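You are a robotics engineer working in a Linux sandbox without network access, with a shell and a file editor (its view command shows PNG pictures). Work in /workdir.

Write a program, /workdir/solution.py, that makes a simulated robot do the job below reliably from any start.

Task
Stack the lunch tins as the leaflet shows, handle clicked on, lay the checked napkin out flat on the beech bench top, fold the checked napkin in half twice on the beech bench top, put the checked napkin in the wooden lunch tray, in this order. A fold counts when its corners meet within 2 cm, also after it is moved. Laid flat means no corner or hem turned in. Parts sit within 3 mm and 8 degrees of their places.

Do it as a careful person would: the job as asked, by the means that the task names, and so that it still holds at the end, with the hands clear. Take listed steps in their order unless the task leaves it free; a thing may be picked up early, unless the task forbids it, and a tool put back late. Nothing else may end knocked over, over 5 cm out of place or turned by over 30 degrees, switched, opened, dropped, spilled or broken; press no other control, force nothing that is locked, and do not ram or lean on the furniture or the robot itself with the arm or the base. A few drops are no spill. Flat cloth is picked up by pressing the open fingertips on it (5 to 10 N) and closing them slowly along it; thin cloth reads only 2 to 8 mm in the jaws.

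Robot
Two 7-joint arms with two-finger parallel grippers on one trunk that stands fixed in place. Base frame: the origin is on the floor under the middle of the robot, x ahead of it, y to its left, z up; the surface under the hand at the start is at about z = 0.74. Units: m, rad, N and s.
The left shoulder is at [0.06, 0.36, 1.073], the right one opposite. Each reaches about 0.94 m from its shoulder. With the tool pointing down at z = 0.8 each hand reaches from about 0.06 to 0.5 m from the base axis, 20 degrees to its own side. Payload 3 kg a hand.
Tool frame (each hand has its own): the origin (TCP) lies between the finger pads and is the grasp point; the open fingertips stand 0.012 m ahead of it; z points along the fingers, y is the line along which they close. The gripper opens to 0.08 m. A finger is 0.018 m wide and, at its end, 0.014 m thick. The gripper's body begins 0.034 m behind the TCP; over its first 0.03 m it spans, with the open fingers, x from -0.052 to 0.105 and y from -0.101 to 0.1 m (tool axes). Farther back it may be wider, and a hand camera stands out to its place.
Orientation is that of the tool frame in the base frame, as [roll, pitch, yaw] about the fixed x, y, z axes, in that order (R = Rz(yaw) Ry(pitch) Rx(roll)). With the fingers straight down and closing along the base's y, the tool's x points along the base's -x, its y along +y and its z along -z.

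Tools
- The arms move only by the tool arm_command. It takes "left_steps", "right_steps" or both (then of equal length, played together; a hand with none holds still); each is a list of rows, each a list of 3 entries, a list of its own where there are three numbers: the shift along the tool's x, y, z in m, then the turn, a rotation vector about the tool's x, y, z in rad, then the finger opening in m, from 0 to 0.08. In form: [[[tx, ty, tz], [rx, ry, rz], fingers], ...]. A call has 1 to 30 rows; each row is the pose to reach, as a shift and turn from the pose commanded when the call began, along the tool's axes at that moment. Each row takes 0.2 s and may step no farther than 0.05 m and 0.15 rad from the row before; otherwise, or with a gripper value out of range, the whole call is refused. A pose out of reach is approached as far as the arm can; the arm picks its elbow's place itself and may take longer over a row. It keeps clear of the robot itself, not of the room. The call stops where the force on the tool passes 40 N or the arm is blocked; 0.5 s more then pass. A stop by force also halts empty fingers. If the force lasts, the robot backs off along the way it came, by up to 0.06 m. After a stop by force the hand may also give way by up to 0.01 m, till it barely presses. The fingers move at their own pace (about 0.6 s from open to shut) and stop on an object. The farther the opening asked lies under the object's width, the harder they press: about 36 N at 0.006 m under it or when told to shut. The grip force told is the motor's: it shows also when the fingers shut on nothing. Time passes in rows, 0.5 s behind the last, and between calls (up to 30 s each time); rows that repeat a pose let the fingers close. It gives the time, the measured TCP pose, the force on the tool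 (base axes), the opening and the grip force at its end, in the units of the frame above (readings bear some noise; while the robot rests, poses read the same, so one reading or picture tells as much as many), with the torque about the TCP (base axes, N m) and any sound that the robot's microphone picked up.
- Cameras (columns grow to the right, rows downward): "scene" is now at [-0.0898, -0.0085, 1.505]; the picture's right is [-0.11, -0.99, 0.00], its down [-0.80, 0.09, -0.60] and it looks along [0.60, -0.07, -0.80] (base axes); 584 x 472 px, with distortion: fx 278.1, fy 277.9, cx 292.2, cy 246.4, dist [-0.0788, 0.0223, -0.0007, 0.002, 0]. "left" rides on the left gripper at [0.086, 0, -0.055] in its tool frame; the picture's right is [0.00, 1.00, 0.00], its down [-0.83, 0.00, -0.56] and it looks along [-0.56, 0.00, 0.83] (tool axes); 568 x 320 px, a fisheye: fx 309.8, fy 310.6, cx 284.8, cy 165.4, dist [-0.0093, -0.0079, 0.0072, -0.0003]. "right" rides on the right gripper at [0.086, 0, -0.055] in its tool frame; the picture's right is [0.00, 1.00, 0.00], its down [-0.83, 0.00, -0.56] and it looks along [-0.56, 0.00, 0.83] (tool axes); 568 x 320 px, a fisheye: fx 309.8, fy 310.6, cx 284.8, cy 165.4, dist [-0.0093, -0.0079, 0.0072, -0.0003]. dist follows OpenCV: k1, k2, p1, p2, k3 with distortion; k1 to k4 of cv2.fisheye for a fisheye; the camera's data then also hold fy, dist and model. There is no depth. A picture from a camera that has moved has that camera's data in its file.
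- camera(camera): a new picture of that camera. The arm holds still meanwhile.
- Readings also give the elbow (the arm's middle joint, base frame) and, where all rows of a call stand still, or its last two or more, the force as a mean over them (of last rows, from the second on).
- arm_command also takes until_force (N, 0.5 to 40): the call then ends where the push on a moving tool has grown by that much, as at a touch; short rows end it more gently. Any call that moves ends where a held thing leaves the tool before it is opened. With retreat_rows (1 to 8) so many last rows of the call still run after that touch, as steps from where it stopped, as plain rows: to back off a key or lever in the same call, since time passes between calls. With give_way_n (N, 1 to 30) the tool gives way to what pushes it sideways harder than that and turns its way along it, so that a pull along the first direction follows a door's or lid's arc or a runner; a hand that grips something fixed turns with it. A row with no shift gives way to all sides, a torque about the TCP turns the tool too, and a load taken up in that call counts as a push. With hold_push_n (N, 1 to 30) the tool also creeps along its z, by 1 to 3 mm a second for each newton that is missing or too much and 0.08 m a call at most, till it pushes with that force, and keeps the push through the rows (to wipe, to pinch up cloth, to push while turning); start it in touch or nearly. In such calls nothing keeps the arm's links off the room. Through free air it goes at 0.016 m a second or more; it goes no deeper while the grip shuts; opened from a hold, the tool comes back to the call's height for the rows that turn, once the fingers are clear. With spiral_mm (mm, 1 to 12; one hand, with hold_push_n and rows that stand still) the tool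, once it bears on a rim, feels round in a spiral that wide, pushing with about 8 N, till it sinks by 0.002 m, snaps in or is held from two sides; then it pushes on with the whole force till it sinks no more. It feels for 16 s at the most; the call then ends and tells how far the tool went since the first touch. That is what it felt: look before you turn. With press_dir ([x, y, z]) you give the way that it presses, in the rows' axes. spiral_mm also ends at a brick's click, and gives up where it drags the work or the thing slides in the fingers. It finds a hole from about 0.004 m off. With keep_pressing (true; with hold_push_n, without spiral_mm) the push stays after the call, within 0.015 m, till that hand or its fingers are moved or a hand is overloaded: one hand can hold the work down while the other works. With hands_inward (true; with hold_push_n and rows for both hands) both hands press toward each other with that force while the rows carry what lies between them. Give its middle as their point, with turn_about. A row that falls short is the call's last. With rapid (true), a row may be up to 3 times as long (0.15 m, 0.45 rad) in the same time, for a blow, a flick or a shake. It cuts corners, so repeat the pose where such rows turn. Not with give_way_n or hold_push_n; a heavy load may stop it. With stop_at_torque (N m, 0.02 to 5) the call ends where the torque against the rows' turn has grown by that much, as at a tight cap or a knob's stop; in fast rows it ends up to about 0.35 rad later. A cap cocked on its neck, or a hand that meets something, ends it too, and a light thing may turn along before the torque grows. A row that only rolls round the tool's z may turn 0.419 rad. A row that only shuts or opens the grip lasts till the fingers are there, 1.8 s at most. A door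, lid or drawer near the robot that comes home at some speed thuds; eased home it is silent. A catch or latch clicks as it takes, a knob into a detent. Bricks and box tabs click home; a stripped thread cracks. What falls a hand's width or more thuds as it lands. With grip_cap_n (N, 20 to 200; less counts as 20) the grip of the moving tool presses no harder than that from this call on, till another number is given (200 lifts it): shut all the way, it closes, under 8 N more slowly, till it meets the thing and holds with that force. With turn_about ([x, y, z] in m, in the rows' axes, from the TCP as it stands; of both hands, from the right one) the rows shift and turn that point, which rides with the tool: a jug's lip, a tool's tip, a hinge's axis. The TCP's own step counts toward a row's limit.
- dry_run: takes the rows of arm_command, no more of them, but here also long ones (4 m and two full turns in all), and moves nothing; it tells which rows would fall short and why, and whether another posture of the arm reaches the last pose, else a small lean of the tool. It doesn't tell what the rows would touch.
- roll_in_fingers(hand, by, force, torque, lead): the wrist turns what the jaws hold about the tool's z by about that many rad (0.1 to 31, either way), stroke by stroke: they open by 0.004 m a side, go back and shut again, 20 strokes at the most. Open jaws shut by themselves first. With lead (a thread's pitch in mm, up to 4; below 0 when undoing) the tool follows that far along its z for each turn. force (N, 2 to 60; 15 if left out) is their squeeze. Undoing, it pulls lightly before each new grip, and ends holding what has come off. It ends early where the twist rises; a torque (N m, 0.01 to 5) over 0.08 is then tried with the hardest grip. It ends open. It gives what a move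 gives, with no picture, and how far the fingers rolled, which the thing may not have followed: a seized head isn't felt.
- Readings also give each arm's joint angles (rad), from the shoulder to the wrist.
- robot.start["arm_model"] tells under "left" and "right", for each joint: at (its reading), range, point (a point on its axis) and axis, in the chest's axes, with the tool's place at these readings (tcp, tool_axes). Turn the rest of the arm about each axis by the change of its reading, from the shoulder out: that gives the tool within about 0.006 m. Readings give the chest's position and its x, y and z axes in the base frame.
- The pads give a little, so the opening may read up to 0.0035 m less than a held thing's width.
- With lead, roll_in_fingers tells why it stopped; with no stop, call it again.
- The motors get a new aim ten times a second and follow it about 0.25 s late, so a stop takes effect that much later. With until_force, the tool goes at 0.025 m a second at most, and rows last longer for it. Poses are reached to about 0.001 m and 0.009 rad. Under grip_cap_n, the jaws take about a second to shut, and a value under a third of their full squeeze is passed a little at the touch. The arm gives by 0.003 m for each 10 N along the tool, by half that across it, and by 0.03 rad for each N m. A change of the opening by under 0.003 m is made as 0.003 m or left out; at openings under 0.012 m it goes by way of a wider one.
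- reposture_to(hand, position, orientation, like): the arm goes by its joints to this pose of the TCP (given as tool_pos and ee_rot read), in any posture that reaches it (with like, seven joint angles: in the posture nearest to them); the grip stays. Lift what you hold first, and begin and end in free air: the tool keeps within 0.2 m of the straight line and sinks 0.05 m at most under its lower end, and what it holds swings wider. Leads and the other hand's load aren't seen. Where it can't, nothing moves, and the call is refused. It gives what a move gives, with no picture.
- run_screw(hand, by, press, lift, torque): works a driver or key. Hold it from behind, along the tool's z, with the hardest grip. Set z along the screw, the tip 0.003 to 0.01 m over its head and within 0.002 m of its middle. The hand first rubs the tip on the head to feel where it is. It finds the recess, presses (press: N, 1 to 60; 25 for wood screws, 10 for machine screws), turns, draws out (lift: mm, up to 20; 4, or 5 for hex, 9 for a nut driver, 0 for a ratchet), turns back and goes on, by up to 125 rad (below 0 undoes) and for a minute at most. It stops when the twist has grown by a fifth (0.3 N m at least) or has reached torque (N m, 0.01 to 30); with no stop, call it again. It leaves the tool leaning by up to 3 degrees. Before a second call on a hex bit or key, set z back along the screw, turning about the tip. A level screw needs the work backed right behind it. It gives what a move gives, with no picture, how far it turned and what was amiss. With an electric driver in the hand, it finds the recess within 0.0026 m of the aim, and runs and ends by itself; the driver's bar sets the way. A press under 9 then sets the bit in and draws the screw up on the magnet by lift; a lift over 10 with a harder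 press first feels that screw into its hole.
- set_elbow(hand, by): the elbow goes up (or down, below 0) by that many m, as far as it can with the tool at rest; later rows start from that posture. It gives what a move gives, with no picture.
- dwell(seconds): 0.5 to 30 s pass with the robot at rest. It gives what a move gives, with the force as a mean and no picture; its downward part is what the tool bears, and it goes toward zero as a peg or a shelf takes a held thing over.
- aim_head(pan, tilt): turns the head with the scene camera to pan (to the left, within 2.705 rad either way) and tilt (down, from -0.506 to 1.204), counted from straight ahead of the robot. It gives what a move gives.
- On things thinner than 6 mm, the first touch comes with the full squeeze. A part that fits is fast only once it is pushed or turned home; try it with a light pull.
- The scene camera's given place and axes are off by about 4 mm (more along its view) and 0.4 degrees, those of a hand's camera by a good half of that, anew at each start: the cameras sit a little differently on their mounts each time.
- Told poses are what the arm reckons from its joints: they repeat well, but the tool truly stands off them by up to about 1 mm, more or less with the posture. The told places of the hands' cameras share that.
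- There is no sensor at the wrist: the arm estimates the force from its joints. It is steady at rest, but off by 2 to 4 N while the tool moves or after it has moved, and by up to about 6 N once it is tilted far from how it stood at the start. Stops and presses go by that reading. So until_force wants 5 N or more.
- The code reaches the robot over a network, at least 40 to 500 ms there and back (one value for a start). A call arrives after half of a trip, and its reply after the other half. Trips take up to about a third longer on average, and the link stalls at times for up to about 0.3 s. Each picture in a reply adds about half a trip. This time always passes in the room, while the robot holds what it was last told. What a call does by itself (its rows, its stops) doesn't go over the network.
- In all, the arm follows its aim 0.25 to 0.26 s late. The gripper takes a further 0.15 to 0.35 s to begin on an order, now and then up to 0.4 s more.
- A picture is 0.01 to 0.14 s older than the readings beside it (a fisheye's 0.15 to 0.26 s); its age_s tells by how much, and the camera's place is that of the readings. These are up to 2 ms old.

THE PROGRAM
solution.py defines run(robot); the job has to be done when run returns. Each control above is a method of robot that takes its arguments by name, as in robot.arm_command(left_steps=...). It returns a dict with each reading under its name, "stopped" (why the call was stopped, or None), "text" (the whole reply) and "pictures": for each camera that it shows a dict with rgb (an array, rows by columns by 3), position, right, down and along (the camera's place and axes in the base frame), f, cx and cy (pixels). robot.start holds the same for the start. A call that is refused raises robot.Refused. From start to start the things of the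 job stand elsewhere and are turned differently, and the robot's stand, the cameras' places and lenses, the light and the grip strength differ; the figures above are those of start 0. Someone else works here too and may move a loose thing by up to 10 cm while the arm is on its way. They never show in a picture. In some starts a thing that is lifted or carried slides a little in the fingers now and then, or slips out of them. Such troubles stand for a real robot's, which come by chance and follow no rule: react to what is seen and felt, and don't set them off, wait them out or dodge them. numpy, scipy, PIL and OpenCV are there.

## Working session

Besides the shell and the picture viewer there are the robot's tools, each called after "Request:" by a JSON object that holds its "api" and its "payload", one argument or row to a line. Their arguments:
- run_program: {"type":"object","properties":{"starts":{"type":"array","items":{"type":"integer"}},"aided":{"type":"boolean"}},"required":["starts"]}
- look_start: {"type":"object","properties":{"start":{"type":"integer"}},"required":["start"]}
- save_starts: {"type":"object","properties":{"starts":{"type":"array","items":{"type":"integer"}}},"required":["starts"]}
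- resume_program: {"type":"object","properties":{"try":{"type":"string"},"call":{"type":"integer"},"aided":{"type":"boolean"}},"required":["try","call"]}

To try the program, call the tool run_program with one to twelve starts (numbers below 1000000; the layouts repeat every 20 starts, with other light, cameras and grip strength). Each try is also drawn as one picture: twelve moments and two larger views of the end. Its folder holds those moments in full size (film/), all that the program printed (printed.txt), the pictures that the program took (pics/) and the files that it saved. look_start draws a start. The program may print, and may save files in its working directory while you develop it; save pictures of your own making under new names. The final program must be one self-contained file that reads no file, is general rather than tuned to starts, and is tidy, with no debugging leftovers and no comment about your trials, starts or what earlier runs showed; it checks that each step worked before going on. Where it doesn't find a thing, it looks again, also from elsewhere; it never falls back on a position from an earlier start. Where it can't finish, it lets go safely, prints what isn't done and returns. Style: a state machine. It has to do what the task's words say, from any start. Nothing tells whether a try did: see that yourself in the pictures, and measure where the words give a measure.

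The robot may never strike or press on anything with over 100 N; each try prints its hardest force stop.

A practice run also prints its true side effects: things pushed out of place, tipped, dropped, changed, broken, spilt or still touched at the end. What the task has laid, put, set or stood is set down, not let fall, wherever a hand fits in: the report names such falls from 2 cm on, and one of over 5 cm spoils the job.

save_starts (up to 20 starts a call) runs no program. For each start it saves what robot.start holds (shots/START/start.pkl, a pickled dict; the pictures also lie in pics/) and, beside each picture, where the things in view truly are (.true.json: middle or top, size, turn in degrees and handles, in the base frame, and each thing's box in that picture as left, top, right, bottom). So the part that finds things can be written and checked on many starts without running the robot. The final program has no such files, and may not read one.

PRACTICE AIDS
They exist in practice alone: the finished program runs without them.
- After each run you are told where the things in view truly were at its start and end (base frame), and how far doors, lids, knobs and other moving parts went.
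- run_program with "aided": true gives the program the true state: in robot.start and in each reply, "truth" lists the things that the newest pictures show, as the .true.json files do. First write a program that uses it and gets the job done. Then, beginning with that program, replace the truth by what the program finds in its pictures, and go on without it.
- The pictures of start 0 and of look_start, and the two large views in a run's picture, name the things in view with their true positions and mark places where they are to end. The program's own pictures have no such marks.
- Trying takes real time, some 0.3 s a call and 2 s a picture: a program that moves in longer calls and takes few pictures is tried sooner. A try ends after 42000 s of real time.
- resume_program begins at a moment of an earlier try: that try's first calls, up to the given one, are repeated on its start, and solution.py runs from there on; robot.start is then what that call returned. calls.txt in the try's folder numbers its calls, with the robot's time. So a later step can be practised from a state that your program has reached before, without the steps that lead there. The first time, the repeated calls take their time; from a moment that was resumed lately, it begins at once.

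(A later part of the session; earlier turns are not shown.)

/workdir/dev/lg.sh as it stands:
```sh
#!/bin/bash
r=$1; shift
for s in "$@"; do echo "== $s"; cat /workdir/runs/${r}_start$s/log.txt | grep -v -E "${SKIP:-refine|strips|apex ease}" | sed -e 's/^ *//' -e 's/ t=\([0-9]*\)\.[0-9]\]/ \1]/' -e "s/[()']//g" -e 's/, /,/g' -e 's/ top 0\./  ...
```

View /workdir/dev/a.png

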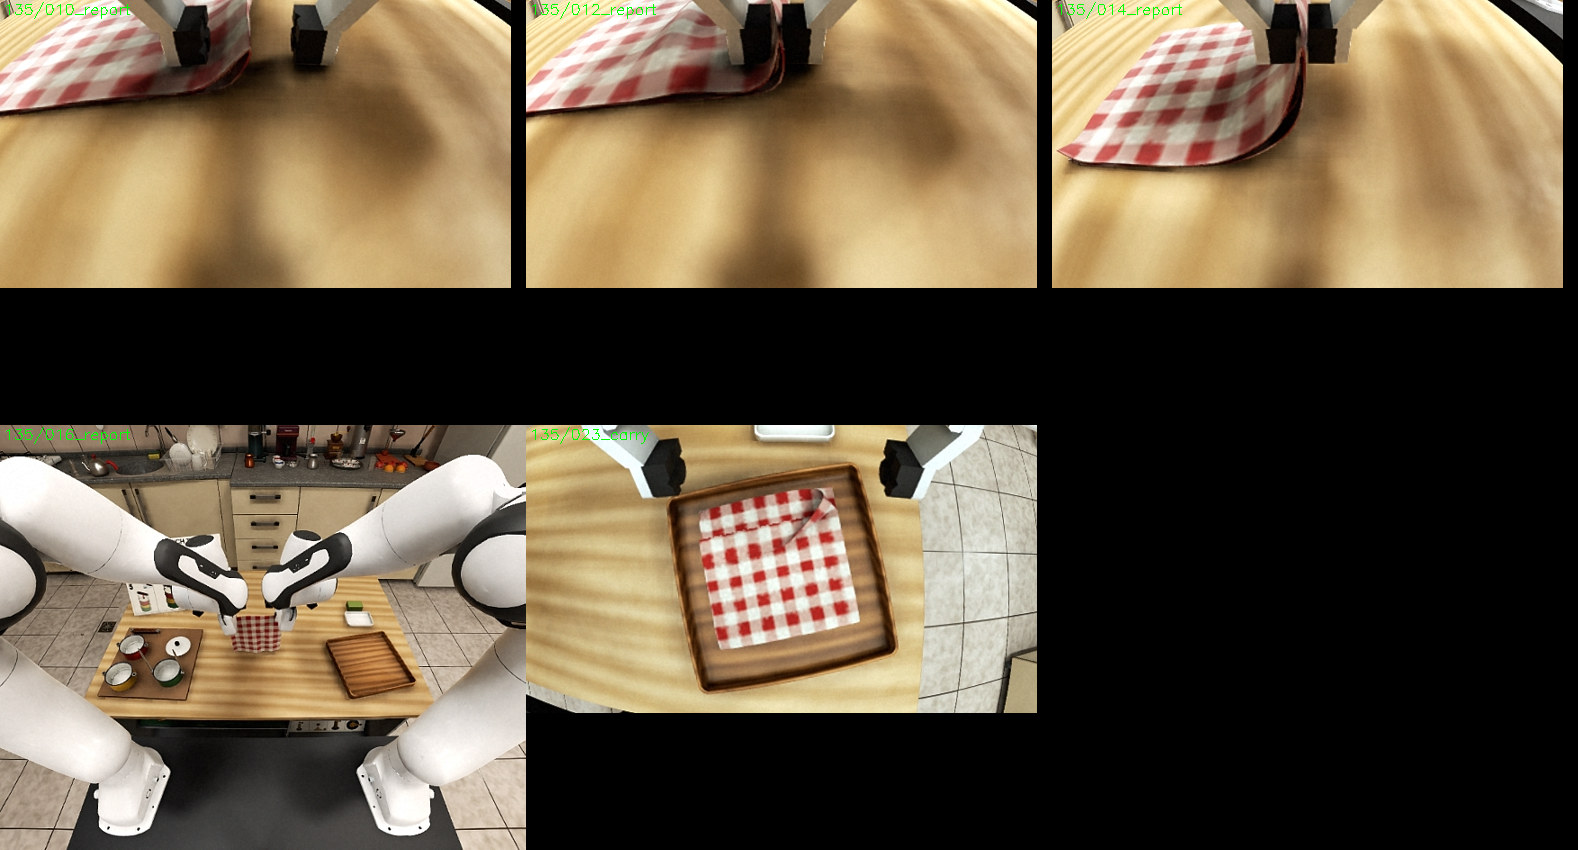

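```bash
cd /workdir/dev; for s in 2 110 116 118 126 128 9 117 123 125 133 135; do echo -n "$s: "; awk '/## fold_once/{exit} /span/{printf "sp%.0f ",$2*1000} /flat\?/{printf "F(%.2f,%.2f,%.0f) ",$2,$3,$4*1000} /press/{printf "p"} /TROUBLE/{printf " T:%s_%s_%s_%s ",$2,$3,$4,$5} /stopped/{printf " ST "} /## flatten/{printf "[t%.0f] ",$3}' ../runs/054_start$s/log.txt; grep -m1 "## fold_once" ../runs/054_start$s/log.txt; done; W=140 ./lg.sh 054 133 | awk '/fold_once/{exit} {print}' | grep -v -E "plan|tray|close_look" | cut -c1-125
```

```text
2: [t29] F(0.19,0.00,352) psp399 p ST ppF(1.00,0.70,8) ## fold_once 123.9
110: [t23] F(0.20,0.00,352) psp408 p ST ppF(1.02,0.96,13) ## fold_once 114.0
116: [t28] F(0.18,0.00,352) psp411 ppF(0.97,0.37,12) ppF(0.99,0.81,8) ## fold_once 158.0
118: [t24] F(0.19,0.00,352) psp410 ppF(0.99,0.95,13) ## fold_once 114.4
126: [t25] F(0.20,0.00,352) psp402 ppF(0.97,0.79,9) ## fold_once 112.4
128: [t24] F(0.20,0.00,352) psp395 pp ST pF(0.94,-0.08,27) ppF(1.01,0.91,7) ## fold_once 153.8
9: [t25] F(0.20,0.00,352) psp409 ppF(0.99,0.84,16) ppF(1.00,0.93,11) ## fold_once 139.9
117: [t26] F(0.20,0.00,352) ppppsp260 psp420 ppF(1.00,0.92,10) ## fold_once 187.8
123: [t24] F(0.20,0.00,352) psp406 ppF(0.96,0.20,14) ppF(0.98,0.76,12) ## fold_once 133.1
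125: [t28] F(0.20,0.00,352) psp404 ppF(1.00,0.83,10) ## fold_once 108.3
133: [t25] F(0.20,0.00,352) psp395 ppF(0.48,0.00,352) ppp ST p ST sp373 ppF(0.65,0.00,352) ppF(0.61,0.00,352) psp410 ppF(1.02,0.76,9) ## fold_once 294.5
135: [t24] F(0.20,0.00,352) psp410 ppF(1.00,0.96,10) ## fold_once 96.6
== 133
## look_round 0.0
## stack_tins 4.3
berth [0.435,-0.365] 0.0 0.0105
[6 12] locate open 0.20 ^825 [[524,-99,0],[477,-206,0],[551,-85,45],[416,56,27]] P54,116
## flatten 25.1
[16 29] flatten open 0.20 ^825 [[524,-99,0],[477,-206,0],[551,-85,45],[416,56,27]] P54,116
flat? 0.2021 0.0 0.352 0
[22 t=41] press [r,1.8,13.5,9]
[27 51] take_far_end open 0.44 ^871 [[504,-264,1],[634,-479,116],[585,-281,0],[419,-123,16]] P82,165
span 0.3946 0.973 -0.7854
[31 t=60] press [l,1.8,13.4,9]
[38 74] take_apex open 0.45 ^783 [[416,-184,0],[574,-412,28],[402,-165,0],[669,16,15]] P23,278
[42 t=82] press [l,2.0,13.6,8]
[49 97] flatten open 0.47 ^776 [[375,-46,0],[402,-349,14],[376,-25,7],[636,-10,0]] P22,260
flat? 0.4788 0.0 0.352 1
[55 t=110] press [r,8.6,14.4,7]
[56 t=111] press [r,8.6,14.4,8]
[66 t=130] press [r,35.4,16.0,1]
[66 129] stopped in row 3 right hand: the force on the tool passed its limit at 57 N the reading
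[67 t=133] press [r,2.8,16.0,2]
[68 133] stopped in row 1 right hand: the force on the tool passed its limit at 53 N the reading
[72 143] take_far_end open 0.41 ^874 [[464,-337,0],[661,-500,119],[446,-304,9],[637,-89,6]] P38,282
span 0.3726 0.8396 0.7854
[76 t=153] press [l,1.8,13.3,8]
[83 165] take_apex open 0.46 ^785 [[439,-226,0],[635,-435,26],[449,-184,7],[724,-16,7]] P43,287
[87 t=173] press [l,1.4,15.5,8]
[94 191] flatten open 0.63 ^768 [[374,-50,3],[360,-329,0],[668,-280,0],[728,-82,0]]
flat? 0.6482 0.0 0.352 1
[101 t=205] press [r,1.9,13.5,8]
[104 t=211] press [l,0.0,13.3,8]
lifted [0.0,1.9]
[110 221] flatten open 0.59 ^768 [[374,-56,14],[353,-321,0],[664,-276,0],[693,-65,0]]
flat? 0.607 0.0 0.352 1
[116 t=234] press [r,2.2,13.4,8]
[122 246] take_far_end open 0.47 ^874 [[590,-282,0],[422,-103,4],[607,-276,4],[631,-485,116]] P18,237
span 0.4098 0.9764 0.7854
[126 t=256] press [l,5.5,13.4,8]
[133 270] take_apex open 0.53 ^789 [[412,-193,0],[632,14,0],[354,-186,0],[568,-415,27]] P58,272
[137 t=279] press [l,2.0,13.5,7]
[144 294] flatten open 0.98 ^754 [[729,-342,4],[708,4,2],[357,-20,0],[385,-361,0]]
flat? 1.0218 0.7563 0.0093 4
```

```bash
cd /workdir; ls; ls dev; wc -l dev/p[0-9]*.py
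```

```text
__pycache__
dev
pics
runs
shots
solution.py
start0
a.png
b.png
build.sh
dbg.py
ed.py
exp1.py
f2.sh
last.sh
layouts.py
lg.sh
lib0.py
m.py
mk.sh
mont.png
mont.py
old_p6_v1.py
old_p7_v2.py
old_p7_v3.py
old_p7_v4.py
old_p7_v4b.py
old_p7_v5.py
old_p7_v6.py
old_p7_v7.py
old_p7_v8.py
old_p7_v9.py
old_p9_v7.py
p1_core.py
p2_arms.py
p3_room.py
p4_partsee.py
p5_tins.py
p6_clothsee.py
p7_napkin.py
p8_tray.py
p9_job.py
t_bias.py
t_cl.py
t_crop.py
t_d.py
t_dims.py
t_far.py
t_find.py
t_fit.py
t_geo.py
t_h2.py
t_h3.py
t_h4.py
t_h5.py
t_h6.py
t_h7.py
t_handle.py
t_heap.py
t_held.py
t_hem.py
t_inhand.py
t_leaf.py
t_len.py
t_lid2.py
t_mix.py
t_mock.py
t_moved.py
t_pair.py
t_plan.py
t_plan2.py
t_raw.py
t_room.py
t_room2.py
t_seg.py
t_show.py
t_show2.py
t_smoke.py
t_strip.py
t_sv.py
t_tray.py
t_z.py
tl.py
v.sh
vis.py
x_29.py
x_30.py
x_33.py
x_34.py
x_35.py
x_36.py
x_37.py
x_40.py
x_41.py
x_43.py
x_45.py
x_46.py
x_47.py
x_48.py
x_49.py
x_50.py
x_51.py
x_52.py
x_54.py
x_55.py
x_all.py
x_cloth2.py
x_cloth3.py
x_f1.py
x_f2.py
x_f3.py
x_f4.py
x_f5.py
x_f6.py
x_k1.py
x_lib.py
x_nap.py
x_r1.py
x_room.py
x_survey.py
x_t1.py
x_t2.py
x_v.py
   258 dev/p1_core.py
   121 dev/p2_arms.py
   124 dev/p3_room.py
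   220 dev/p4_partsee.py
   329 dev/p5_tins.py
   180 dev/p6_clothsee.py
   605 dev/p7_napkin.py
    73 dev/p8_tray.py
   117 dev/p9_job.py
  2027 total
```

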